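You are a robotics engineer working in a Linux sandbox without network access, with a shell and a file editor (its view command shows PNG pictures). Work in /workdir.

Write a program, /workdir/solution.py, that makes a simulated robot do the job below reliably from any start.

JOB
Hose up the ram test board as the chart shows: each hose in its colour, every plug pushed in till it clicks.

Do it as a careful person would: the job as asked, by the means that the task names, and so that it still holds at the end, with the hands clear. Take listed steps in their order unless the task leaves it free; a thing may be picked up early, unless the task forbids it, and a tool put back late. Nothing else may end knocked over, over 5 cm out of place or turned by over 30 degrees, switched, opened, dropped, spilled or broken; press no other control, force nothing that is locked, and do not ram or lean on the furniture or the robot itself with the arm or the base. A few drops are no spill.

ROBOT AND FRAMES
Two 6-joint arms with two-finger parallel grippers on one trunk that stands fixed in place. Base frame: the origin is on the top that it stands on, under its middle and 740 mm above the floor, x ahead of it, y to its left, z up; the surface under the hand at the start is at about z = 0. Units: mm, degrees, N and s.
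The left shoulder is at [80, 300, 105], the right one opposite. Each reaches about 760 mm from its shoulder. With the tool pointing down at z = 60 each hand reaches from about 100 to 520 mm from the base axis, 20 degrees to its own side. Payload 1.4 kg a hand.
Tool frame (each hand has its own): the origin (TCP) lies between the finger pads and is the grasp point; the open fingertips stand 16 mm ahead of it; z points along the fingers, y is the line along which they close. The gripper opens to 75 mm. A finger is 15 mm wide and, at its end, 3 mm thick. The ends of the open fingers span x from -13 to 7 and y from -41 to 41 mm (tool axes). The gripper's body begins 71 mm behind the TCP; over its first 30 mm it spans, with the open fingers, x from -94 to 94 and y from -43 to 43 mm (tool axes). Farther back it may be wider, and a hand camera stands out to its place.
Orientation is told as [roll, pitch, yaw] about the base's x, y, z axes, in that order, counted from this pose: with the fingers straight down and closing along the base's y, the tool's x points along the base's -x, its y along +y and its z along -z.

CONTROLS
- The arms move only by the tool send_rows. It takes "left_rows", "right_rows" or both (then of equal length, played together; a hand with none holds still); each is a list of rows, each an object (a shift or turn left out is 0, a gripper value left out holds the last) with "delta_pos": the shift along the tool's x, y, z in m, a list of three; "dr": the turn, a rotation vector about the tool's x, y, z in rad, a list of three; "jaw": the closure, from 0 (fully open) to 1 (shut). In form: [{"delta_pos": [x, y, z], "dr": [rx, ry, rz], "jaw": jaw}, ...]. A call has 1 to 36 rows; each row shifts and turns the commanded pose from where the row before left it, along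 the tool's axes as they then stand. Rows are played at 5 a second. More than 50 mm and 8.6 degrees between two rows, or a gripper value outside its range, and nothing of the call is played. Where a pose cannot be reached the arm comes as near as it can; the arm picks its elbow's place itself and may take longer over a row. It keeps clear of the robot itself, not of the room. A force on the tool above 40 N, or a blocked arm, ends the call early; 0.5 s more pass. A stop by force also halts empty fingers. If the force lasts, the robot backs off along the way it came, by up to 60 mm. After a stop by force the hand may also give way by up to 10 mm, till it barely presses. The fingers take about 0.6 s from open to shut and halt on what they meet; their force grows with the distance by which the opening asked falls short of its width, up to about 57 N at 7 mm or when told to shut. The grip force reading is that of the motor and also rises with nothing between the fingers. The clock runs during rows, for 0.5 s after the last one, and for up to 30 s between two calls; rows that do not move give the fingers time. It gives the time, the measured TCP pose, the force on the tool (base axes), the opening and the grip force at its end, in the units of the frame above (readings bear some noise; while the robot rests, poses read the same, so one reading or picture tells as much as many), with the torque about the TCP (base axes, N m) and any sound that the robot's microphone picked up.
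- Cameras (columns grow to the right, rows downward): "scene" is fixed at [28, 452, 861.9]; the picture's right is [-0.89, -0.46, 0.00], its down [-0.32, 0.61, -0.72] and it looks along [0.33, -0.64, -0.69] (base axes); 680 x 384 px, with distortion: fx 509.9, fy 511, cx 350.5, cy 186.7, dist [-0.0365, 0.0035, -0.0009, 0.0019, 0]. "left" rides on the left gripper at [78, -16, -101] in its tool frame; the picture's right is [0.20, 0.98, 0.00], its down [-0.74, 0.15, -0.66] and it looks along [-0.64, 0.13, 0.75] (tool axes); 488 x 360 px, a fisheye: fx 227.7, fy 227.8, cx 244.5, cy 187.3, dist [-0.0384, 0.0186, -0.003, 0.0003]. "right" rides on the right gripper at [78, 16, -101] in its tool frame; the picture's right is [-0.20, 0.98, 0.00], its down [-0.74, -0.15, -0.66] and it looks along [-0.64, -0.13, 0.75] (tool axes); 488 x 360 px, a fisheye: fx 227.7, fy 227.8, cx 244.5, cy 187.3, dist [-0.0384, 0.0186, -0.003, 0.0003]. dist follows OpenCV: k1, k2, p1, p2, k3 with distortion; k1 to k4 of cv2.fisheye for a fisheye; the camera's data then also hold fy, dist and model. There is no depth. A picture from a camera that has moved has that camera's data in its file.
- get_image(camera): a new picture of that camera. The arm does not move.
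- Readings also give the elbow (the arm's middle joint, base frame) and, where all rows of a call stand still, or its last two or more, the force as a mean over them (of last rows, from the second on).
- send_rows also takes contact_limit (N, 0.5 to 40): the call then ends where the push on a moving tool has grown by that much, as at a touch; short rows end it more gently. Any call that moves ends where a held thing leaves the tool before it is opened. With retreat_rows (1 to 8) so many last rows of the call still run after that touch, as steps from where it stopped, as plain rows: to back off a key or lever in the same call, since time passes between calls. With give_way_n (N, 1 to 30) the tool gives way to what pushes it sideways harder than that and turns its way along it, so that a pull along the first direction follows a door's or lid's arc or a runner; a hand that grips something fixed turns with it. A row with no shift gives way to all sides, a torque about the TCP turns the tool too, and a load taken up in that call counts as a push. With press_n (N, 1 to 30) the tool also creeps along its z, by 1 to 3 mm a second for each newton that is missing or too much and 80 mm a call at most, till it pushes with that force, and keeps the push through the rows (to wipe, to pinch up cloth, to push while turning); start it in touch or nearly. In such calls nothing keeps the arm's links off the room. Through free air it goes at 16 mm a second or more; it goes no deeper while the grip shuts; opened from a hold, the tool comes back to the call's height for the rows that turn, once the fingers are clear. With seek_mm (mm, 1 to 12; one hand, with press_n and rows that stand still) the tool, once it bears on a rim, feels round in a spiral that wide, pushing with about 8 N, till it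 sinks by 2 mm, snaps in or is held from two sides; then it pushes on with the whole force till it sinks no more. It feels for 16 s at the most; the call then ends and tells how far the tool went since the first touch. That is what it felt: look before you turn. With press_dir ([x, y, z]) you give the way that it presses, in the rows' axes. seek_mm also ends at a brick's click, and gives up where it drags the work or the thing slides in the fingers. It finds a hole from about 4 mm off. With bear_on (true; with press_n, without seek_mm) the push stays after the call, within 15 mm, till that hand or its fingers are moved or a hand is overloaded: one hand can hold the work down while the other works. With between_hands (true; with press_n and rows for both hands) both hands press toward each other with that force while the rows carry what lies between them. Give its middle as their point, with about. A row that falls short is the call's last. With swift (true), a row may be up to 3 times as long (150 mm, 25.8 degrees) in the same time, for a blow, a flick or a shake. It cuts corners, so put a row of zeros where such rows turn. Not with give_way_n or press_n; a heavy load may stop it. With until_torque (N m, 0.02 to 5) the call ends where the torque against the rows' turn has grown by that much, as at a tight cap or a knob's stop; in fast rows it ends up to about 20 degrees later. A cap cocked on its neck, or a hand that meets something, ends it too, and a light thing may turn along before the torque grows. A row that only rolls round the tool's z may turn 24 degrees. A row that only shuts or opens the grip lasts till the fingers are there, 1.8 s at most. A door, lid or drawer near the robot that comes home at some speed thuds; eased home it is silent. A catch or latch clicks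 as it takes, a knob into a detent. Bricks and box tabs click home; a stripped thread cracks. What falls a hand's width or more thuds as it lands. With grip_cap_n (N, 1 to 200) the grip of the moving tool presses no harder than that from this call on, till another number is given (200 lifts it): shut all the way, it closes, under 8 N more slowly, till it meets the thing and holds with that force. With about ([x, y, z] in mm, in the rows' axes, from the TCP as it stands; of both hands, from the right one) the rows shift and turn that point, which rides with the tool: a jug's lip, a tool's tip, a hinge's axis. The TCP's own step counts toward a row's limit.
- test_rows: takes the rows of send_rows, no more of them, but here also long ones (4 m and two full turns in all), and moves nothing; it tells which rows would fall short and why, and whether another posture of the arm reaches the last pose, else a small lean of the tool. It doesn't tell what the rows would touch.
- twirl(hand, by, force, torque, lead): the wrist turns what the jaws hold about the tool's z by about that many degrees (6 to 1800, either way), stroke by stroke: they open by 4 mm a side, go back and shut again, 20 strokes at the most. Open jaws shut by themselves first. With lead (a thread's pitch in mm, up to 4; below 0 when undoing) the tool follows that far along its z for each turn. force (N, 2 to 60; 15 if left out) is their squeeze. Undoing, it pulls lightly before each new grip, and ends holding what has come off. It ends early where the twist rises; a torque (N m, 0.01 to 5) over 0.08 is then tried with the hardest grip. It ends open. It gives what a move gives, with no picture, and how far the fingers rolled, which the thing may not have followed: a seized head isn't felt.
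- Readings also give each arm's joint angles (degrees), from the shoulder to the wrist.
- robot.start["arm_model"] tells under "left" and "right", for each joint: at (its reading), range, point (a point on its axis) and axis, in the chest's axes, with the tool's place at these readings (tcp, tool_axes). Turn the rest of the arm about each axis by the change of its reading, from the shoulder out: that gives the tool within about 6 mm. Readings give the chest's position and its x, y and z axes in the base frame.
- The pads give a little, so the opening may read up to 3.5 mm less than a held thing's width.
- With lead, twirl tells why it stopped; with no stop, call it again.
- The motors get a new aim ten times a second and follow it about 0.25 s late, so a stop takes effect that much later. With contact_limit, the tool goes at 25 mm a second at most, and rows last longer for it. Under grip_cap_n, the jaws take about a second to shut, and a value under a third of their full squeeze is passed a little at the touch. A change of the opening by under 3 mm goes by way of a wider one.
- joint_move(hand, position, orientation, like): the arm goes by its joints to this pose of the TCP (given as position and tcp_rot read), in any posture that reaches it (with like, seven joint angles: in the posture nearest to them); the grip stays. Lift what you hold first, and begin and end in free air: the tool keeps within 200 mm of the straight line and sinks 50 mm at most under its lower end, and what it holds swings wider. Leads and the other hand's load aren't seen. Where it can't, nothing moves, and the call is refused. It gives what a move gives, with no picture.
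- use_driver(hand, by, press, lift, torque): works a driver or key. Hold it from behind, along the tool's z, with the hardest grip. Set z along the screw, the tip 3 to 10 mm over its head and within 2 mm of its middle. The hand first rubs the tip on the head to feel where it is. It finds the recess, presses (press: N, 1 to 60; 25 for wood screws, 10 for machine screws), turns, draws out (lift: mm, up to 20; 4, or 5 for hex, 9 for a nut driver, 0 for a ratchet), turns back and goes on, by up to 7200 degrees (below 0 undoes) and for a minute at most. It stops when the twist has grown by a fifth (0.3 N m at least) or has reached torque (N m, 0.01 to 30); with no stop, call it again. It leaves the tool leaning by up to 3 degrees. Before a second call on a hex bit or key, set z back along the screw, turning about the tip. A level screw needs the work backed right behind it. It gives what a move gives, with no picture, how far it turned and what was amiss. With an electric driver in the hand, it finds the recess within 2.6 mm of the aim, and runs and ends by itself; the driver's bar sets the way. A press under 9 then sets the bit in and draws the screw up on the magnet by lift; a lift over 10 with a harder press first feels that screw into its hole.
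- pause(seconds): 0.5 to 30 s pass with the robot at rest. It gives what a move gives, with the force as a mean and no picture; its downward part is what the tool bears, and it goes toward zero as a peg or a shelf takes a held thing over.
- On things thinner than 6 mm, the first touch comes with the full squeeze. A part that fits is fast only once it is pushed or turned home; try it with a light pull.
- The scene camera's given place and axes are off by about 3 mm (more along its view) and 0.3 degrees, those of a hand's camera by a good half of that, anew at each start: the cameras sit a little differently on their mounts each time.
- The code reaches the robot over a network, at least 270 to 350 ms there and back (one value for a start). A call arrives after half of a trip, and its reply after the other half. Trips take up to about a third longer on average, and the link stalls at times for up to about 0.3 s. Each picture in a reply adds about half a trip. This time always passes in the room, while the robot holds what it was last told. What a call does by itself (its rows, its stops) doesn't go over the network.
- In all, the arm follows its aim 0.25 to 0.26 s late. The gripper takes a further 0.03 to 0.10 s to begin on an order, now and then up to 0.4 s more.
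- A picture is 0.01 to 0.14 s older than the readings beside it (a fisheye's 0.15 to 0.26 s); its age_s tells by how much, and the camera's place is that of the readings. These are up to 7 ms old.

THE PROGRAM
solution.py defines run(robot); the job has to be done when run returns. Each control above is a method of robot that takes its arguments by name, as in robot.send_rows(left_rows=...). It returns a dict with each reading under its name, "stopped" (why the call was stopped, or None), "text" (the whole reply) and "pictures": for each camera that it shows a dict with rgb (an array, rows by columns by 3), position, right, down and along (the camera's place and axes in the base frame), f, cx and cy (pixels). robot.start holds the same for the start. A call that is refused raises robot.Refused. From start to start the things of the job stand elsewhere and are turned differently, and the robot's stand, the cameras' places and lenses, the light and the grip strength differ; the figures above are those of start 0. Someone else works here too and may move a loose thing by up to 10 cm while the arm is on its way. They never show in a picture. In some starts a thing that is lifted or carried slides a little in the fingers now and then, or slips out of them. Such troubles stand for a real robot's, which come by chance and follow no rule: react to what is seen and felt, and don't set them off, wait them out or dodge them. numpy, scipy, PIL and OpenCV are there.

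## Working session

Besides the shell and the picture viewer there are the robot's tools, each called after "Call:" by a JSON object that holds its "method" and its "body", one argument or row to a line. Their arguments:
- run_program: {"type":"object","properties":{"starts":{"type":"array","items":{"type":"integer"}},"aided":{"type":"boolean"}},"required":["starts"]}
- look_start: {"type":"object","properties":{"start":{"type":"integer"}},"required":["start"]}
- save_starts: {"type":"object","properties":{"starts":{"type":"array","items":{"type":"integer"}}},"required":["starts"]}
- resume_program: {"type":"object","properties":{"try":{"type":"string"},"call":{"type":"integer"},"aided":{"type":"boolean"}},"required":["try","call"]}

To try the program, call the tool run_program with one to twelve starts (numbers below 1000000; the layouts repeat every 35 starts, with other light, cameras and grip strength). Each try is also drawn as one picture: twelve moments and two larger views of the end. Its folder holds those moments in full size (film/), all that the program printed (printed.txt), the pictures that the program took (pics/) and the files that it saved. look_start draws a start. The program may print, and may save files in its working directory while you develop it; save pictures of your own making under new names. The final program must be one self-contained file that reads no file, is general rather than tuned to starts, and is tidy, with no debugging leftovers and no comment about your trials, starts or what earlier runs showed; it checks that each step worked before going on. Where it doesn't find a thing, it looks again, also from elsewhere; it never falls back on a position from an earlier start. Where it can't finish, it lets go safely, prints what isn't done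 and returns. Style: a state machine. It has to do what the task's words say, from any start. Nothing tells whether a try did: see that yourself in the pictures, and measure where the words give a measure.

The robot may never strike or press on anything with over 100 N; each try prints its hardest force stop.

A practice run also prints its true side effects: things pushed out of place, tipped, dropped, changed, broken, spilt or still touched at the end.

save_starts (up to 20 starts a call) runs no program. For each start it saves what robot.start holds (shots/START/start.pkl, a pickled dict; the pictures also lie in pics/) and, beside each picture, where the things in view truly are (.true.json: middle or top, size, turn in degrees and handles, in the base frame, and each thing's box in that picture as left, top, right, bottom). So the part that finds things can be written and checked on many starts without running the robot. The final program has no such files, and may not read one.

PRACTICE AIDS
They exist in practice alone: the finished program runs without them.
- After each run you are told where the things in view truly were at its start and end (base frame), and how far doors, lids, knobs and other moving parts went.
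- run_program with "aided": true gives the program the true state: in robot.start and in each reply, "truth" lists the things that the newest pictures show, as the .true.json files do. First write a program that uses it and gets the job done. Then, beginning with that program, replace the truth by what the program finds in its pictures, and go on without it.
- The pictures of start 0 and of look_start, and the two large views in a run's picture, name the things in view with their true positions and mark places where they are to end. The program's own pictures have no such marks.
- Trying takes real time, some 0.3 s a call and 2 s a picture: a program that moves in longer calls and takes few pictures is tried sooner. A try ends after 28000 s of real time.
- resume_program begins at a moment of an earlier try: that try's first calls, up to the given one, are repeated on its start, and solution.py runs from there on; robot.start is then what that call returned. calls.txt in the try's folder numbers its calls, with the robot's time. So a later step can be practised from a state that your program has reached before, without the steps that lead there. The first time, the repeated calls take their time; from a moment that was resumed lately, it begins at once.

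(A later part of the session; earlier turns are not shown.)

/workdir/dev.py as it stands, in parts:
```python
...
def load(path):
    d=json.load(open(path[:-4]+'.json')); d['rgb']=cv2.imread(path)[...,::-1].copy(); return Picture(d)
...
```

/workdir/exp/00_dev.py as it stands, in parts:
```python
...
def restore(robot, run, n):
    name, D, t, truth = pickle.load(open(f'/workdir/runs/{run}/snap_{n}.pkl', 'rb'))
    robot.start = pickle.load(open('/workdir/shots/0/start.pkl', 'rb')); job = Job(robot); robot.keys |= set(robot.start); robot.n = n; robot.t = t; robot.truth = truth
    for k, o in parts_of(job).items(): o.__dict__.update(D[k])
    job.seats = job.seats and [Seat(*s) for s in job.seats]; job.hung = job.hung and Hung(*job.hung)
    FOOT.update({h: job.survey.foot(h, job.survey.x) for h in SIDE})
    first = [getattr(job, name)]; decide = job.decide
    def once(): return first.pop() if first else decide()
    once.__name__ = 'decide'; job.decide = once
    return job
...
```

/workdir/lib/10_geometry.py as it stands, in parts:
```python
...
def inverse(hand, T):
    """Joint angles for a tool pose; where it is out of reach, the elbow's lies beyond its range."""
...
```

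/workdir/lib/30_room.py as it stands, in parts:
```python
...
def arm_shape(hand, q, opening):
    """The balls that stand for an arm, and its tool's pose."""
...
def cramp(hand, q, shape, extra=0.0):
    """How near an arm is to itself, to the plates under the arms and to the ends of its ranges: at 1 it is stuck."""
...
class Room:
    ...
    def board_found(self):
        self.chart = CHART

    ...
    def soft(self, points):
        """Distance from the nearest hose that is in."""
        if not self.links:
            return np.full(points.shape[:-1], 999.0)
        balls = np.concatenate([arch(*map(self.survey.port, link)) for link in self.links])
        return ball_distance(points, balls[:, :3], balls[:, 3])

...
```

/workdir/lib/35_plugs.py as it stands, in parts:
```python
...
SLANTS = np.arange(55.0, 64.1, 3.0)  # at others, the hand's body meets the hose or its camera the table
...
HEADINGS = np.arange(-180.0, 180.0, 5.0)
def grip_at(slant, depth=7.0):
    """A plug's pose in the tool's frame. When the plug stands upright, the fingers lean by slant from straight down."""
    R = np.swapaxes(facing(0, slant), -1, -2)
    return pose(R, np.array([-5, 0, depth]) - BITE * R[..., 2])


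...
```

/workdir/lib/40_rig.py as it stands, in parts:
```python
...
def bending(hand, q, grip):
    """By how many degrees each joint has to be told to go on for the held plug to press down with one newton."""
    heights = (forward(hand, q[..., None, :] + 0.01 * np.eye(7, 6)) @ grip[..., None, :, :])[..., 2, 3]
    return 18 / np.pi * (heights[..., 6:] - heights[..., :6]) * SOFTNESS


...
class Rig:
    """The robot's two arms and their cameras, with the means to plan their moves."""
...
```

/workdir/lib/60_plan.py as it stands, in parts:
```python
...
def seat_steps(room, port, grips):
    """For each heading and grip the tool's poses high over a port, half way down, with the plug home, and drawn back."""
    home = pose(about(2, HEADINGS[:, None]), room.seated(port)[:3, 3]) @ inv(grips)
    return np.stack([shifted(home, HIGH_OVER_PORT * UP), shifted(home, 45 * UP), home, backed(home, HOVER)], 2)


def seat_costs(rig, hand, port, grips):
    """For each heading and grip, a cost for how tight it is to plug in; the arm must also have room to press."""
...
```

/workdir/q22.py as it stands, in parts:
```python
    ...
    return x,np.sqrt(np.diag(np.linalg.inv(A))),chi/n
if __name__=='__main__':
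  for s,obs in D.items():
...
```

```bash
cd /workdir; grep -n "PLAN\|take\|approach\|STATE" /tmp/mock_start7/log.txt | sed -n 38,62p | cut -c1-200; echo; grep -n "PLAN\|take\|approach\|STATE" /tmp/mock_start28/log.txt | sed -n 68,86p | cut -c1-200; echo;  grep -n "PLAN\|take\|approach\|STATE" /tmp/mock_start29/log.txt | sed -n 50,100p | cut -c1-200; grep -A5 "NO ROUTE" /tmp/mock_start29/log.txt | head -14 | cut -c1-200;  grep -A5 "NO ROUTE" /tmp/mock_start7/log.txt | head -14 | cut -c1-200
```

```text
90:[222 725] PLAN ['NOSE2', 'TAIL1', 'NOSE1'] ['right NOSE2 hd 65 c 1.3', 'left B2 hd -75 c 6.4']
91:[222 725] STATE hand_over ('orange', 'NOSE2', 'B2') ['right'] 
95:[229 751]   approach cost 0.1 clear 13 bulge 15 slant 58 tight 0.01
97:[234 765]   take left op 13.5 hd -70 slant 58 at [-5.  0.  7.] tipz 127.1 crowd 0.62
99:[234 765] STATE let_go ('orange', 'NOSE2', 'B2') ['left', 'right'] 
100:[237 776] PLAN ['NOSE2', 'TAIL1', 'NOSE1'] ['right NOSE2 hd 65 c 1.3', 'left B2 hd -75 c 6.4']
101:[237 776] STATE hand_over ('orange', 'NOSE2', 'B2') ['right'] 
105:[244 805]   approach cost 0.2 clear 9 bulge 20 slant 58 tight 0.00
107:[249 818]   take left op 13.5 hd -60 slant 58 at [-5.  0.  7.] tipz 88.1 crowd 0.60
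109:[249 818] STATE let_go ('orange', 'NOSE2', 'B2') ['left', 'right'] 
110:[252 829] PLAN ['NOSE2', 'TAIL1', 'NOSE1'] ['right NOSE2 hd 65 c 1.3', 'left B2 hd -75 c 6.4']
111:[252 829] STATE hand_over ('orange', 'NOSE2', 'B2') ['right'] 
115:[259 856]   approach cost 0.5 clear 8 bulge 7 slant 58 tight 0.00
117:[264 871]   take left op 13.5 hd 15 slant 58 at [-5.  0.  7.] tipz 81.0 crowd 0.59
119:[264 871] STATE let_go ('orange', 'NOSE2', 'B2') ['left', 'right'] 
120:[267 883] PLAN ['NOSE2', 'TAIL1', 'NOSE1'] ['right NOSE2 hd 65 c 1.3', 'left B2 hd -75 c 6.4']
121:[267 883] STATE hand_over ('orange', 'NOSE2', 'B2') ['right'] 
125:[274 912]   approach cost 0.3 clear 11 bulge 10 slant 58 tight 0.00
127:[279 926]   take left op 13.5 hd -65 slant 58 at [-5.  0.  7.] tipz 78.3 crowd 0.57
129:[279 926] STATE let_go ('orange', 'NOSE2', 'B2') ['left', 'right'] 
130:[283 939] PLAN ['NOSE2', 'TAIL1', 'NOSE1'] ['right NOSE2 hd 65 c 1.3', 'left B2 hd -75 c 6.4']
131:[283 939] STATE hand_over ('orange', 'NOSE2', 'B2') ['right'] 
135:[290 967]   approach cost 0.7 clear 5 bulge 10 slant 58 tight 0.00
137:[295 983]   take left op 13.5 hd 25 slant 58 at [-5.  0.  7.] tipz 110.4 crowd 0.77
139:[295 983] STATE let_go ('orange', 'NOSE2', 'B2') ['left', 'right'] 

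169:[351 1171] STATE let_go ('orange', 'NOSE2', 'B2') ['left', 'right'] 
170:[354 1183] PLAN ['NOSE2'] ['right NOSE2 hd 55 c 2.7', 'left B2 hd -75 c 6.4']
171:[354 1183] STATE hand_over ('orange', 'NOSE2', 'B2') ['right'] 
175:[361 1211]   approach cost 0.2 clear 17 bulge 25 slant 58 tight 0.00
177:[366 1224]   take left op 13.5 hd -60 slant 58 at [-5.  0.  7.] tipz 100.7 crowd 0.63
179:[366 1224] STATE let_go ('orange', 'NOSE2', 'B2') ['left', 'right'] 
180:[369 1235] PLAN ['NOSE2'] ['right NOSE2 hd 55 c 2.7', 'left B2 hd -75 c 6.4']
181:[369 1235] STATE hand_over ('orange', 'NOSE2', 'B2') ['right'] 
185:[376 1262]   approach cost 1.0 clear 3 bulge 14 slant 58 tight 0.00
187:[381 1276]   take left op 13.5 hd 35 slant 58 at [-5.  0.  7.] tipz 73.5 crowd 0.70
189:[381 1276] STATE let_go ('orange', 'NOSE2', 'B2') ['left', 'right'] 
190:[386 1295] PLAN ['NOSE2'] ['right NOSE2 hd 55 c 2.7', 'left B2 hd -75 c 6.4']
191:[386 1295] STATE hand_over ('orange', 'NOSE2', 'B2') ['right'] 
195:[393 1322]   approach cost 0.3 clear 6 bulge 3 slant 58 tight 0.00
197:[398 1335]   take left op 13.5 hd -45 slant 58 at [-5.  0.  7.] tipz 109.5 crowd 0.61
199:[398 1335] STATE let_go ('orange', 'NOSE2', 'B2') ['left', 'right'] 
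200:[401 1347] PLAN ['NOSE2'] ['right NOSE2 hd 55 c 2.7', 'left B2 hd -75 c 6.4']
201:[401 1347] STATE hand_over ('orange', 'NOSE2', 'B2') ['right'] 
205:[408 1377]   approach cost 0.2 clear 8 bulge 6 slant 58 tight 0.00

131:[282 945] STATE hand_over ('orange', 'NOSE1', 'B1') ['left'] 
137:[282 945] STATE hand_over ('orange', 'NOSE1', 'B1') ['left'] 
143:[282 945] STATE hand_over ('orange', 'NOSE1', 'B1') ['left'] 
149:[282 945] STATE hand_over ('orange', 'NOSE1', 'B1') ['left'] 
154:[291 983]   NO CHOICE approach 9 [2.03, 2.06, 1.85] own 8@42 right [ 57. -66. 155.  57. 136.  47.] tcp [ 206. -256.   86.] slack 20; crowd 2.06 hose 0.28 cramp 2.06
155:[291 983] STATE hand_over ('orange', 'NOSE1', 'B1') ['left'] 
159:[298 1008]   approach cost 0.4 clear 10 bulge 7 slant 61 tight 0.00
161:[303 1025]   take right op 13.5 hd 50 slant 61 at [-5.  0.  7.] tipz 96.1 crowd 0.54
163:[303 1025] STATE let_go ('orange', 'NOSE1', 'B1') ['left', 'right'] 
164:[306 1037] PLAN ['NOSE1', 'NOSE2'] ['right B1 hd 100 c 5.2', 'left NOSE1 hd -95 c 0.1']
165:[306 1037] STATE hand_over ('orange', 'NOSE1', 'B1') ['left'] 
169:[313 1062]   approach cost 0.2 clear 8 bulge 20 slant 61 tight 0.03
171:[318 1076]   take right op 13.5 hd 60 slant 61 at [-5.  0.  7.] tipz 101.2 crowd 0.63
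173:[318 1076] STATE let_go ('orange', 'NOSE1', 'B1') ['left', 'right'] 
174:[321 1088] PLAN ['NOSE1', 'NOSE2'] ['right B1 hd 100 c 5.2', 'left NOSE1 hd -95 c 0.1']
175:[321 1088] STATE hand_over ('orange', 'NOSE1', 'B1') ['left'] 
179:[328 1119]   NO CHOICE approach 3 [3.0, 3.85, 3.52] own -34@43 right [ 24. -77. 150.  56. 113.  17.] tcp [ 204. -295.  117.] slack 11; crowd 3.85 hose 0.29 cramp 3.85
180:[328 1119] STATE hand_over ('orange', 'NOSE1', 'B1') ['left'] 
184:[335 1145]   approach cost 0.8 clear 17 bulge 28 slant 61 tight 0.00
186:[340 1161]   take right op 13.5 hd 40 slant 61 at [-5.  0.  7.] tipz 79.0 crowd 0.80
188:[340 1161] STATE let_go ('orange', 'NOSE1', 'B1') ['left', 'right'] 
189:[344 1173] PLAN ['NOSE1', 'NOSE2'] ['right B1 hd 100 c 5.2', 'left NOSE1 hd -95 c 0.1']
190:[344 1173] STATE hand_over ('orange', 'NOSE1', 'B1') ['left'] 
194:[351 1197]   approach cost 2.1 clear 13 bulge 6 slant 61 tight 0.04
196:[356 1214]   take right op 13.5 hd -25 slant 61 at [-5.  0.  7.] tipz 122.3 crowd 0.87
198:[356 1214] STATE let_go ('orange', 'NOSE1', 'B1') ['left', 'right'] 
199:[361 1232] PLAN ['NOSE1', 'NOSE2'] ['right B1 hd 100 c 5.2', 'left NOSE1 hd -95 c 0.1']
200:[361 1232] STATE hand_over ('orange', 'NOSE1', 'B1') ['left'] 
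204:[369 1268]   approach cost 0.2 clear 17 bulge 21 slant 61 tight 0.00
206:[374 1282]   take right op 13.5 hd 55 slant 61 at [-5.  0.  7.] tipz 78.1 crowd 0.55
208:[374 1282] STATE let_go ('orange', 'NOSE1', 'B1') ['left', 'right'] 
209:[377 1293] PLAN ['NOSE1', 'NOSE2'] ['right B1 hd 100 c 5.2', 'left NOSE1 hd -95 c 0.1']
210:[377 1293] STATE hand_over ('orange', 'NOSE1', 'B1') ['left'] 
214:[385 1325]   NO CHOICE approach 7 [3.09, 3.46, 3.13] own -25@43 right [ 46. -76. 152.  54. 119.  23.] tcp [ 200. -249.  105.] slack 12; crowd 3.46 hose 0.28 cramp 3.46
215:[385 1325] STATE hand_over ('orange', 'NOSE1', 'B1') ['left'] 
219:[392 1350]   approach cost 0.2 clear 17 bulge 23 slant 61 tight 0.00
221:[397 1364]   take right op 13.5 hd 50 slant 61 at [-5.  0.  7.] tipz 79.8 crowd 0.62
223:[397 1364] STATE let_go ('orange', 'NOSE1', 'B1') ['left', 'right'] 
224:[402 1383] PLAN ['NOSE1', 'NOSE2'] ['right B1 hd 100 c 5.2', 'left NOSE1 hd -95 c 0.1']
225:[402 1383] STATE hand_over ('orange', 'NOSE1', 'B1') ['left'] 
230:[409 1411]   NO CHOICE approach 8 [2.46, 2.91, 2.66] own -12@43 right [ 49. -70. 150.  57. 128.  34.] tcp [ 205. -260.  111.] slack 18; crowd 2.91 hose 0.28 cramp 2.91
231:[409 1411] STATE hand_over ('orange', 'NOSE1', 'B1') ['left'] 
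235:[416 1437]   approach cost 0.7 clear 12 bulge 4 slant 61 tight 0.00
237:[421 1454]   take right op 13.5 hd 45 slant 61 at [-5.  0.  7.] tipz 65.4 crowd 0.70
239:[421 1454] STATE let_go ('orange', 'NOSE1', 'B1') ['left', 'right'] 
240:[424 1466] PLAN ['NOSE1', 'NOSE2'] ['right B1 hd 100 c 5.2', 'left NOSE1 hd -95 c 0.1']
241:[424 1466] STATE hand_over ('orange', 'NOSE1', 'B1') ['left'] 
245:[431 1497]   approach cost 1.4 clear 10 bulge 25 slant 55 tight 0.00
247:[436 1514]   take right op 13.5 hd -10 slant 55 at [-5.  0.  7.] tipz 81.5 crowd 0.59
249:[436 1514] STATE plug_first ('orange', 'NOSE1', 'B1') ['left', 'right'] 
254:[447 1551] STATE plug_second ('orange', 'NOSE1', 'B1') ['left'] B1
[282 945] NO ROUTE from right [137.  10. 125.  83. 129. -40.] tcp [  43. -110.  108.] slack 5; crowd 0.57 hose 0.12 cramp 0.57 
   to right [-28. -24. 118.  57.  90.   0.] tcp [ 272. -412.  154.] slack 31; crowd 0.00 hose 0.00 cramp -0.56
[282 945]    edge 82 hard -6@1 soft -16@33 right [ 80.  -7. 136.  52. 127. -28.] tcp [ 205. -149.   65.] slack 36; crowd 4.04 hose 0.98 cramp 0.31
[282 945]    edge 28 right [ -7. -32. 153.   6. 124. -10.] tcp [ 310. -429.   98.] slack 22; crowd 0.00 hose 0.00 cramp -0.96
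[282 945]   SETBACK hand_over there is no free way for the arm line [1563, 1096, 1077, 1817, 1072] ['rest', 'travel', 'route', 'route']
[282 945] STATE hand_over ('orange', 'NOSE1', 'B1') ['left'] 
[282 945] NO ROUTE from right [137.  10. 125.  83. 129. -40.] tcp [  43. -110.  108.] slack 5; crowd 0.57 hose 0.12 cramp 0.57 
   to right [-28. -38. 124.  47.  90.   0.] tcp [ 274. -414.  190.] slack 41; crowd 0.00 hose 0.00 cramp -0.84
[282 945]    edge 14 right [137.  10. 125.  83. 129. -40.] tcp [  43. -110.  108.] slack 5; crowd 0.57 hose 0.12 cramp 0.57
[282 945]    edge 62 hard -35@46 right [109. -10. 127.  64. 105. -52.] tcp [ 72. -97.  82.] slack 24; crowd 3.33 hose 0.49 cramp -1.77
[282 945]    edge 38 right [ 40. -37. 126.  55. 115. -46.] tcp [ 280. -245.  190.] slack 33; crowd 0.04 hose 0.00 cramp -1.62
[282 945]   SETBACK hand_over there is no free way for the arm line [1563, 1096, 1077, 1817, 1072] ['rest', 'travel', 'route', 'route']
--
[282 945] NO ROUTE from right [137.  10. 125.  83. 129. -40.] tcp [  43. -110.  108.] slack 5; crowd 0.57 hose 0.12 cramp 0.57 
[319 1075] NO ROUTE from left [  2. -22.  97.  80.  64. -34.] tcp [269. 243. 244.] slack 8; crowd 0.22 hose -0.00 cramp 0.22 
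   to left [ 87. -25. 112.  74. 136.  27.] tcp [175. 127. 212.] slack 14; crowd 0.05 hose -0.00 cramp -0.44
[319 1075]    edge 22 left [ 21. -50. 109.  82.  94. -25.] tcp [180. 286. 240.] slack 6; crowd 0.65 hose -0.00 cramp 0.65
[319 1075]    edge 41 arm 9@46 left [ 64. -47. 118.  70. 118.  26.] tcp [181. 189. 215.] slack 18; crowd 1.51 hose -0.00 cramp -0.18
[319 1075]    edge 12 left [ 88. -35. 119.  66. 136.  35.] tcp [168. 126. 207.] slack 22; crowd 0.19 hose -0.00 cramp -0.91
[319 1075]    edge 7 left [ 89. -31. 118.  67. 138.  28.] tcp [175. 124. 208.] slack 21; crowd 0.08 hose -0.00 cramp -0.47
```

```bash
cd /workdir; cat > q44.py <<'E'
from dev import *
class Rb:
    class Refused(Exception): pass
    start=pickle.load(open('/workdir/shots/0/start.pkl','rb'))
def rig_for(B,links):
    rig=Rig(Rb); rig.survey.x[:2]=B; rig.room.board_found(); rig.room.links=links
    for a in rig.arms.values(): a.doubt=0
    return rig
def terms(rig,hand,port,hd,sl,op=20.):
    g=grip_at(np.array([sl])); st=seat_steps(rig.room,port,g)[list(HEADINGS).index(hd),0]; q=inverse(hand,st); sh=arm_shape(hand,q,op)
    hard=rig.room.hard(sh.centres[:,:-2])-sh.radii[:-2]; soft=rig.room.soft(sh.centres[:,:-2])-sh.radii[:-2]; pr=q[2]+18*bending(hand,q[2],g[0])
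    print(hand,port,hd,sl,'hard',(1-hard/sh.room[:-2]).max(1),hard.argmin(1),'soft',soft.min(1),'cramp',cramp(hand,q,sh),'press',cramp(hand,pr,arm_shape(hand,pr,13.)).round(2),q[2].round(),pr.round())
if __name__=='__main__':
    rig=rig_for((230,-120),[('OUT','P'),('TAIL2','A2')])
    for sl in (55.,57.5,58.,58.5,61.): 
        for op in (20.,13.5): terms(rig,'left','B2',-75.,sl,op)
    c=seat_costs(rig,'left','B2',grip_at(SLANTS)); print(np.c_[HEADINGS,c][c.min(1)<50])
    rig=rig_for((242,-22),[('OUT','P'),('TAIL2','A2'),('TAIL1','A1')])
    c=seat_costs(rig,'right','B1',grip_at(SLANTS)); print(np.c_[HEADINGS,c][c.min(1)<50])
    for op in (20.,13.5): terms(rig,'right','B1',100.,61.,op)
E
python3 q44.py; grep PLAN /tmp/mock_start7/log.txt | head -4
```

```text
left B2 -75.0 55.0 hard [-6.27 -3.38  0.48 -2.28] [43  2  8  0] soft [-17.6  -31.84 -25.67 -19.68] cramp [-3.41 -3.52 -1.8  -2.74] press -0.65 [ 79.  26. 102.  -3.  93.   2.] [ 79.  33. 108.  16.  92.   2.]
left B2 -75.0 55.0 hard [-6.27 -3.38  0.68 -2.38] [43  2  8  0] soft [-15.59 -31.84 -25.67 -19.49] cramp [-3.41 -3.52 -1.98 -2.91] press -0.65 [ 79.  26. 102.  -3.  93.   2.] [ 79.  33. 108.  16.  92.   2.]
left B2 -75.0 57.5 hard [-6.12 -3.08  0.68 -1.44] [43  5  8  0] soft [-18.49 -32.6  -24.49 -18.93] cramp [-3.47 -3.55 -1.74 -2.63] press -0.86 [ 79.  25. 105.  -8.  93.   2.] [ 79.  33. 112.  12.  93.   2.]
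left B2 -75.0 57.5 hard [-6.12 -3.08  0.9  -1.55] [43  5  8  0] soft [-16.09 -32.6  -24.49 -16.75] cramp [-3.47 -3.55 -1.88 -2.8 ] press -0.86 [ 79.  25. 105.  -8.  93.   2.] [ 79.  33. 112.  12.  93.   2.]
left B2 -75.0 58.0 hard [-6.08 -2.96  0.72 -1.28] [43  5  8  0] soft [-18.64 -32.77 -24.12 -18.66] cramp [-3.48 -3.55 -1.73 -2.61] press -0.9 [ 79.  25. 106.  -9.  93.   2.] [ 79.  33. 112.  11.  93.   2.]
left B2 -75.0 58.0 hard [-6.08 -2.96  0.94 -1.39] [43  5  8  0] soft [-16.29 -32.77 -24.12 -16.52] cramp [-3.48 -3.55 -1.85 -2.78] press -0.9 [ 79.  25. 106.  -9.  93.   2.] [ 79.  33. 112.  11.  93.   2.]
left B2 -75.0 58.5 hard [-6.02 -2.85  0.76 -1.11] [43  5  8  0] soft [-18.79 -33.06 -24.97 -18.34] cramp [-3.49 -3.55 -1.72 -2.59] press -0.94 [ 79.  25. 106. -10.  93.   2.] [ 79.  32. 113.  10.  93.   2.]
left B2 -75.0 58.5 hard [-6.02 -2.85  0.99 -1.23] [43  5  8  0] soft [-16.5  -33.06 -24.97 -16.23] cramp [-3.49 -3.55 -1.82 -2.76] press -0.94 [ 79.  25. 106. -10.  93.   2.] [ 79.  32. 113.  10.  93.   2.]
left B2 -75.0 61.0 hard [-5.56 -2.29  0.97 -0.33] [43 43  8  0] soft [-19.92 -33.7  -29.43 -15.96] cramp [-3.53 -3.55 -1.65 -2.48] press -1.15 [ 79.  25. 109. -15.  93.   2.] [ 79.  32. 116.   6.  93.   2.]
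left B2 -75.0 61.0 hard [-5.56 -2.29  1.21 -0.46] [43 43  8  0] soft [-17.49 -33.7  -29.43 -14.92] cramp [-3.53 -3.55 -1.68 -2.65] press -1.15 [ 79.  25. 109. -15.  93.   2.] [ 79.  32. 116.   6.  93.   2.]
[[-110.      5.77   99.     99.     99.  ]
 [ -80.      5.81   99.     99.     99.  ]
 [ -75.      4.85    5.24   99.     99.  ]
 [ -70.      5.77   99.     99.     99.  ]]
[[ 20.     4.45  99.    99.    99.  ]
 [ 25.     6.45  99.    99.    99.  ]
 [100.     5.11   5.03   5.08   6.91]
 [105.     5.21   5.24  99.    99.  ]
 [110.     5.77  99.    99.    99.  ]]
right B1 100.0 61.0 hard [-7.04 -3.18  0.61 -0.54] [15  5  8  0] soft [-34.36 -29.93 -28.94 -14.46] cramp [-2.21 -2.12 -1.54 -1.44] press 0.87 [ 38. -23. 153.  10.  40. -42.] [ 38. -20. 158.  22.  50. -42.]
right B1 100.0 61.0 hard [-7.04 -3.18  0.9  -0.19] [15  5  8  0] soft [-32.63 -29.93 -28.94 -14.14] cramp [-2.21 -2.12 -1.54 -1.44] press 0.87 [ 38. -23. 153.  10.  40. -42.] [ 38. -20. 158.  22.  50. -42.]
[39 119] PLAN ['OUT', 'TAIL2', 'TAIL1', 'NOSE2', 'NOSE1'] ['left OUT hd -105 c 0.0', 'right P hd 120 c 2.3']
[85 273] PLAN ['TAIL2', 'TAIL1', 'NOSE2', 'NOSE1'] ['right TAIL2 hd 75 c 1.6', 'left A2 hd -25 c 0.9']
[125 412] PLAN ['TAIL2', 'TAIL1', 'NOSE2', 'NOSE1'] ['right TAIL2 hd 75 c 1.6', 'left A2 hd -25 c 0.9']
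[158 528] PLAN ['TAIL1', 'NOSE2', 'NOSE1'] ['left TAIL1 hd -115 c 1.0', 'right A1 hd 10 c 3.8']
```

```bash
cd /workdir && ls && wc -l lib/*.py exp/00_dev.py exp/e8.py && cat mk.sh mk_all.sh exp/e8.py
```

```text
calib.pkl
dev.py
ed.py
exp
groups.pkl
groups2.pkl
hv.py
hw.py
k0.py
k1.py
k2.py
k3.py
lib
mk.sh
mk_all.sh
mock.py
mock_extra.py
mont.py
obs13.pkl
pics
ports0.py
q.py
q10.py
q11.py
q12.py
q13.py
q14.py
q15.py
q16.py
q17.py
q18.py
q19.py
q2.py
q20.py
q21.py
q22.py
q23.py
q24.py
q25.py
q26.py
q27.py
q28.py
q3.py
q30.py
q31.py
q32.py
q33.py
q34.py
q35.py
q36.py
q37.py
q38.py
q39.py
q4.py
q40.py
q41.py
q42.py
q43.py
q44.py
q5.py
q6.py
q7.py
q8.py
q9.py
runs
shots
solution.py
src
start0
t1.py
t2.py
t3.py
t4.py
t5.py
t6.py
t7.py
t8.py
t9.py
topview.py
view
   246 lib/10_geometry.py
   143 lib/20_survey.py
   176 lib/30_room.py
   198 lib/35_plugs.py
   362 lib/40_rig.py
    66 lib/60_plan.py
   573 lib/70_job.py
     4 lib/90_main.py
   193 exp/00_dev.py
     2 exp/e8.py
  1963 total
#!/bin/bash
cd /workdir; cat lib/*.py exp/00_dev.py exp/$1.py > solution.py; python3 -c "import ast;ast.parse(open('solution.py').read())"
#!/bin/bash
cd /workdir; echo "$@" | tr ' ' '\n' | OMP_NUM_THREADS=1 OPENBLAS_NUM_THREADS=1 xargs -P2 -I{} sh -c 'python3 mock.py {} > /tmp/mock{}.out 2>&1'
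for s in "$@"; do echo "$s: $(grep -h 'hoses known' /tmp/mock$s.out) $(grep -E 'STATE' /tmp/mock_start$s/log.txt | grep -v -E 'calibrate|find_board' | awk '{print $4}' | sed 's/hand_over/H/;s/pick/p/;s/plug_first/1/;s/plug_second/2/;s/let_go/LG/;s/lay_down/LD/;s/finish/F/;s/unplug/UP/;s/retake/RT/;s/check/C/' | tr -d '\n') $(tail -1 /tmp/mock_start$s/log.txt)"; grep SETBACK /tmp/mock_start$s/log.txt | cut -d' ' -f5- | cut -c1-110| sort | uniq -c; done

def run(robot): main(robot, 2600, 12)
```

```bash
cd /workdir && cat lib/60_plan.py lib/30_room.py
```

```text
# ---------------------------------------------------------------- which hose next, and which hand to which port

# The chart: each hose's colour and its two ports.
HOSES = [('black', 'OUT', 'P'), ('orange', 'NOSE1', 'B1'), ('blue', 'TAIL1', 'A1'), ('blue', 'TAIL2', 'A2'),
         ('orange', 'NOSE2', 'B2')]
HIGH_OVER_PORT = 95.0
PUSHES = [(14, 2.0), (18, 4.5)]  # the force, and by how many degrees the plug is rocked meanwhile
UNFIT = 99.0

# A plug's way in: the hand, the port, and a cost for each heading of the hand and each slant of its grip.
Seat = namedtuple('Seat', 'hand port costs')


def seat_steps(room, port, grips):
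    """For each heading and grip the tool's poses high over a port, half way down, with the plug home, and drawn back."""
    home = pose(about(2, HEADINGS[:, None]), room.seated(port)[:3, 3]) @ inv(grips)
    return np.stack([shifted(home, HIGH_OVER_PORT * UP), shifted(home, 45 * UP), home, backed(home, HOVER)], 2)


def seat_costs(rig, hand, port, grips):
    """For each heading and grip, a cost for how tight it is to plug in; the arm must also have room to press."""
    q = inverse(hand, seat_steps(rig.room, port, grips))
    tight, within = np.ones(q.shape[:2]), np.nonzero(slack(q).min(-1) > 3)
    home = q[within][:, 2]
    pressing = home + PUSHES[-1][0] * bending(hand, home, grips[within[1]])
    tight[within] = np.maximum(rig.crowding({hand: q[within]}, opening=20.0, alone=True).max(-1),
                               cramp(hand, pressing, arm_shape(hand, pressing, 13.0)) - 0.2)
    return np.where(tight < 0.85, 10 * tight ** 2 + np.maximum(25 - slack(q).min(-1), 0) / 30, UNFIT)


def leading_costs(room, port, far_port, anchored):
    """For each heading at a port, a cost for how badly the hose leads from the hand toward its other port."""
    plugs, far = pose(about(2, HEADINGS), room.survey.port(port) + 45 * UP), room.seated(far_port)
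    astray = wrap(HEADINGS - heading(far[:3, 3] - plugs[0, :3, 3]))
    return ((astray / 130) ** 2 + anchored * 10 * tension(plugs, far) ** 2)[:, None]


def make_plan(rig, hoses, colours):
    """The best order for the hoses that begins with one of these colours, and the two seats for its first hose."""
    room, links = rig.room, rig.room.links

    @cache
    def beside(hand, port, other):
        room.links = links + [other[1:]] if other else links
        costs = seat_costs(rig, hand, port, grip_at(SLANTS)) + SLANT_COSTS
        room.links = links
        return costs

    @cache
    def best_seats(hose, earlier):
        def seat(hand, port, far_port, anchored):
            costs = np.max([beside(hand, port, other) for other in earlier or [None]], 0)
            return Seat(hand, port, costs + leading_costs(room, port, far_port, anchored))

        options = [(seat(first, a, b, False), seat(second, b, a, True))
                   for (a, b), first, second in product(permutations(hose[1:]), SIDE, SIDE)]
        same_hand = 8 + 1.5 * len(links + list(earlier))  # the second plug then has to be put down and taken anew
        over_arch = 2.0 * ('NOSE1' in hose and any('TAIL1' in other for other in (*links, *earlier)))
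        totals = [a.costs.min() + b.costs.min() + same_hand * (a.hand == b.hand) + over_arch for a, b in options]
        return min(totals), options[np.argmin(totals)]

    order = min((order for order in permutations(hoses) if order[0][0] in colours),
                key=lambda order: sum(0.99 ** i * best_seats(hose, frozenset(order[:i]))[0] for i, hose in enumerate(order)))
    return list(order), best_seats(order[0], frozenset())[1]


# ---------------------------------------------------------------- shapes: hands, arms, hoses and what is in the way

HOSE_LENGTH, PLUG_LENGTH, PLUG_RADIUS, PIN_LENGTH = 290.0, 42.0, 7.5, 8.0
OPENING = 75.0

# Balls as x, y, z, radius and the room that they want; a finger's y counts from its pad.
FINGER = np.array([[x, r - 0.5, z, r, room] for z, r, room, xs in (
    (14, 2, 2, (2, -8)), (4, 4.5, 3, (1, -9, -18)), (-12, 8.5, 5, (-3, -17, -30)), (-32, 13.5, 7, (-8, -28, -46)),
    (-48, 14, 9, (-10, -35, -58, -80))) for x in xs])
PALM = np.array([[x, y, -70, 19, 10] for x in (-14, -45, -77) for y in (-31, 0, 31)]
                + [[-44, 0, z, 30, 12] for z in (-105, -140)]
                + [[25, 5, -120, 11, 10], [55, 10, -115, 11, 10], [85, 16, -110, 18, 10]], float)
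LINK_RADII = np.array([38, 35, 35, 40, 36, 36, 36, 40, 55, 42, 42, 42, 50, 50], float)
FINGERS, HAND, NEAR_LINKS = 2 * len(FINGER), 2 * len(FINGER) + len(PALM), 4

# Boxes in the board's frame, as two corners: its plate and blocks, then the wall and the neighbours.
BLOCKS = np.array([[[-97, -180, -50], [97, 180, 10]], [[29, -178, 0], [71, 178, 42]],
                   [[-81, -134, 0], [-39, 76, 44]], [[-39, -110, 0], [-12, 10, 38]], [[-88, 124, 0], [-35, 164, 44]]], float)
AROUND = np.array([[[325, -2000, 0], [900, 2000, 900]], [[-130, 540, 0], [900, 2000, 70]],
                   [[110, 480, 0], [900, 2000, 300]], [[-50, -2000, 0], [900, -500, 900]]], float)
CHART, CHART_SLOPE = np.array([[120, -218, -50], [400, 218, 270]], float), 0.45
TRUNK = np.array([[0, 0, 20, 60], [0, 0, 55, 58], [0, 0, 90, 52]] + [[-0.3 * s, 0, 120 + s, 36] for s in range(0, 500, 35)])
PLATES = np.array([[[30, 195, 0], [90, 405, 55]], [[30, -405, 0], [90, -195, 55]]], float)

Shape = namedtuple('Shape', 'centres radii room tool')


def hand_balls(hand, opening):
    finger = FINGER + [0, opening / 2, 0, 0, 0]
    return np.concatenate([finger, finger * [1, -1, 1, 1, 1], PALM * [1, SIDE[hand], 1, 1, 1]])


def arm_shape(hand, q, opening):
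    """The balls that stand for an arm, and its tool's pose."""
    joints, axes, T = chain(hand, q)
    shoulder, elbow, bend, wrist = np.moveaxis(joints, -2, 0)
    motor, base = -SIDE[hand] * axes[..., 3, :], FOOT[hand] + 0 * wrist
    crook = 45 * np.cross(unit(bend - elbow), axes[..., 0, :])
    links = [wrist, wrist + 35 * motor, wrist + 62 * motor, bend]
    links += [bend + t * (elbow - bend) + t * crook for t in (0.2, 0.4, 0.6, 0.8)]
    links += [elbow + t * (shoulder - elbow) for t in (0, 0.25, 0.5, 0.75)] + [base, base - 54 * UP]
    parts = hand_balls(hand, opening)
    return Shape(np.concatenate([apply(T, parts[:, :3]), np.stack(links, -2)], -2), np.r_[parts[:, 3], LINK_RADII],
                 np.r_[parts[:, 4], np.full(len(links), 15.0)], T)


def box_distance(points, box):
    d = np.abs(points - box.mean(0)) - (box[1] - box[0]) / 2
    return norm(np.maximum(d, 0)) + np.minimum(np.maximum(np.maximum(d[..., 0], d[..., 1]), d[..., 2]), 0)


def ball_distance(points, centres, radii):
    """From each point to the nearest of the balls."""
    a, b = points.astype(np.float32), centres.astype(np.float32)
    squares = dot(a, a)[..., None] + dot(b, b)[..., None, :] - 2 * a @ np.swapaxes(b, -1, -2)
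    return (np.sqrt(np.maximum(squares, 0)) - np.asarray(radii, np.float32)).min(-1)


def cramp(hand, q, shape, extra=0.0):
    """How near an arm is to itself, to the plates under the arms and to the ends of its ranges: at 1 it is stuck."""
    centres, radii, far = shape.centres[..., :HAND, :], shape.radii[:HAND], slice(HAND + NEAR_LINKS + 1, None)
    own = (ball_distance(centres, shape.centres[..., far, :], shape.radii[far]) - radii).min(-1)
    plates = (np.minimum(*(box_distance(centres, box) for box in PLATES)) - radii).min(-1)
    wrist_out = dot(shape.centres[..., HAND, :] - FOOT[hand], toward(SIDE[hand] * q[..., 0]))
    return np.max([(55 + extra / 2 - own) / 23, (24 + extra / 2 - plates) / 15, (75 - wrist_out) / 45, (10 - slack(q)) / 8], 0)


def along(plug, s):
    """The point on a plug's axis s behind its tip. A plug's pose has its origin at the tip and z toward the hose."""
    return plug[..., :3, 3] + s * plug[..., :3, 2]


def leaning(plug):
    """The way that a hose leaves a held plug: it is bent somewhat away from the hand, along the plug's x."""
    return unit(plug[..., :3, 2] + 0.35 * plug[..., :3, 0])


def curve(*knots):
    t = np.linspace(0.15, 1, 14)[:, None]
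    return np.hstack([(1 - t) ** 3, 3 * t * (1 - t) ** 2, 3 * t * t * (1 - t), t ** 3]) @ np.stack(np.broadcast_arrays(*knots), -2)


def hanging(plug, drift=None):
    """The tip of the far plug of a hose that dangles from this one, and points along that hose.

    Drift is how far that tip was seen to be off its usual place: outward, sideways and up."""
    lean = leaning(plug)
    rise, rises = np.degrees(np.arcsin(np.clip(lean[..., 2], -1, 1))), [-90, -65, -20, 10, 40, 70]
    out, drop = np.interp(rise, rises, [0, 60, 110, 128, 136, 132]), np.interp(rise, rises, [353, 338, 300, 268, 235, 205])
    offset = np.stack([out, 0 * out, -drop], -1) + (0 if drift is None else drift)
    tip = along(plug, 21) + (about(2, heading(lean)) @ offset[..., None])[..., 0]
    return tip, curve(along(plug, PLUG_LENGTH), along(plug, PLUG_LENGTH) + 90 * lean, tip + 220 * UP, tip)


def spanned(a, b):
    """Points along a hose between two plugs."""
    stiff = PLUG_LENGTH + np.maximum(230 - 0.6 * norm(along(a, 77) - along(b, 77)), 90)[..., None]
    return curve(along(a, PLUG_LENGTH), along(a, stiff), along(b, stiff), along(b, PLUG_LENGTH))


def tension(a, b):
    """How taut a hose between two plugs is, or how far it is drawn back over a hand that holds one: 1 is too much."""
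    way = unit(along(b, 77) - along(a, 77))
    backs = np.maximum([-dot(way, a[..., :3, 0]), dot(way, b[..., :3, 0])], 0)
    stiff = 35 + 75 * backs
    needed = stiff.sum(0) + norm(along(a, PLUG_LENGTH + stiff[0, ..., None]) - along(b, PLUG_LENGTH + stiff[1, ..., None]))
    return np.maximum((needed - HOSE_LENGTH + 40) / 65, 0.92 * backs.max(0))


def arch(a, b):
    """Balls along a hose that stands between the ports at a and b; they grow toward the top, since it may lean."""
    t = np.linspace(0, np.pi, 21)[:, None]
    height = 2 * HOSE_LENGTH / np.pi - norm(b - a) / 2 - 4
    return np.hstack([(a + b) / 2 + np.cos(t) * (a - b) / 2 + UP * (PLUG_LENGTH - PIN_LENGTH + height * np.sin(t)),
                      4 + 0.2 * height * np.sin(t)])


class Room:
    """The things that stand still: table, board, chart, the robot's trunk and the hoses that are in."""

    def __init__(self, survey):
        self.survey, self.chart = survey, CHART * [1, 3, 1]
        self.links, self.anchor = [], None  # the ports of the hoses that are in, and of one that is in with one plug
        self.reached_for = None  # the port of a plug that is to be taken, and so is not in the way

    def board_found(self):
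        self.chart = CHART

    @property
    def free(self):
        return np.array([port != self.anchor and not any(port in link for link in self.links) for port in PORTS])

    def seated(self, port):
        """The pose of a plug that is home in a port; as no hand holds it, it has no x and y."""
        return pose(np.diag(UP), self.survey.port(port) - PIN_LENGTH * UP)

    def to_chart(self, points):
        p = apply(inv(self.survey.board()), points)
        return 0.91 * box_distance(p - CHART_SLOPE * p[..., 2:] * [1, 0, 0], self.chart)

    def things(self, points):
        """Distance from the nearest hard thing on the table."""
        p, d = apply(inv(self.survey.board()), points), self.to_chart(points)
        for box in (*BLOCKS, *AROUND):
            d = np.minimum(d, box_distance(p, box))
        d = np.minimum(d, ball_distance(points, TRUNK[:, :3], TRUNK[:, 3]))
        taken = ~self.free & [port != self.reached_for for port in PORTS]
        if taken.any():
            plugs = PORT_POINTS[taken][:, None] + np.outer([7, 17, 27], UP)
            d = np.minimum(d, ball_distance(p, plugs.reshape(-1, 3), PLUG_RADIUS))
        return d

    def hard(self, points):
        return np.minimum(self.things(points), points[..., 2])

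    def resting(self, points):
        """These points, each at the height of the axis of a plug that lies there on the table or the board."""
        p, z = apply(inv(self.survey.board()), points)[..., :2], 0.0
        for low, high in BLOCKS:
            z = np.maximum(z, high[2] * ((p > low[:2]) & (p < high[:2])).all(-1))
        return points * [1, 1, 0] + np.multiply.outer(z + PLUG_RADIUS, UP)

    def soft(self, points):
        """Distance from the nearest hose that is in."""
        if not self.links:
            return np.full(points.shape[:-1], 999.0)
        balls = np.concatenate([arch(*map(self.survey.port, link)) for link in self.links])
        return ball_distance(points, balls[:, :3], balls[:, 3])

    def leeway(self, points, ends, balls, above=0.0):
        """How near the lines from near these points to their ends come to a ball or, above that height, a thing."""
        line = (points + 18 * unit(ends - points))[..., None, :]
        line = line + np.linspace(0, 1, 24)[:, None] ** 1.5 * (ends[..., None, :] - line)
        return np.minimum(ball_distance(line, *balls), np.where(line[..., 2] > above, self.things(line), 99)).min(-1)
```

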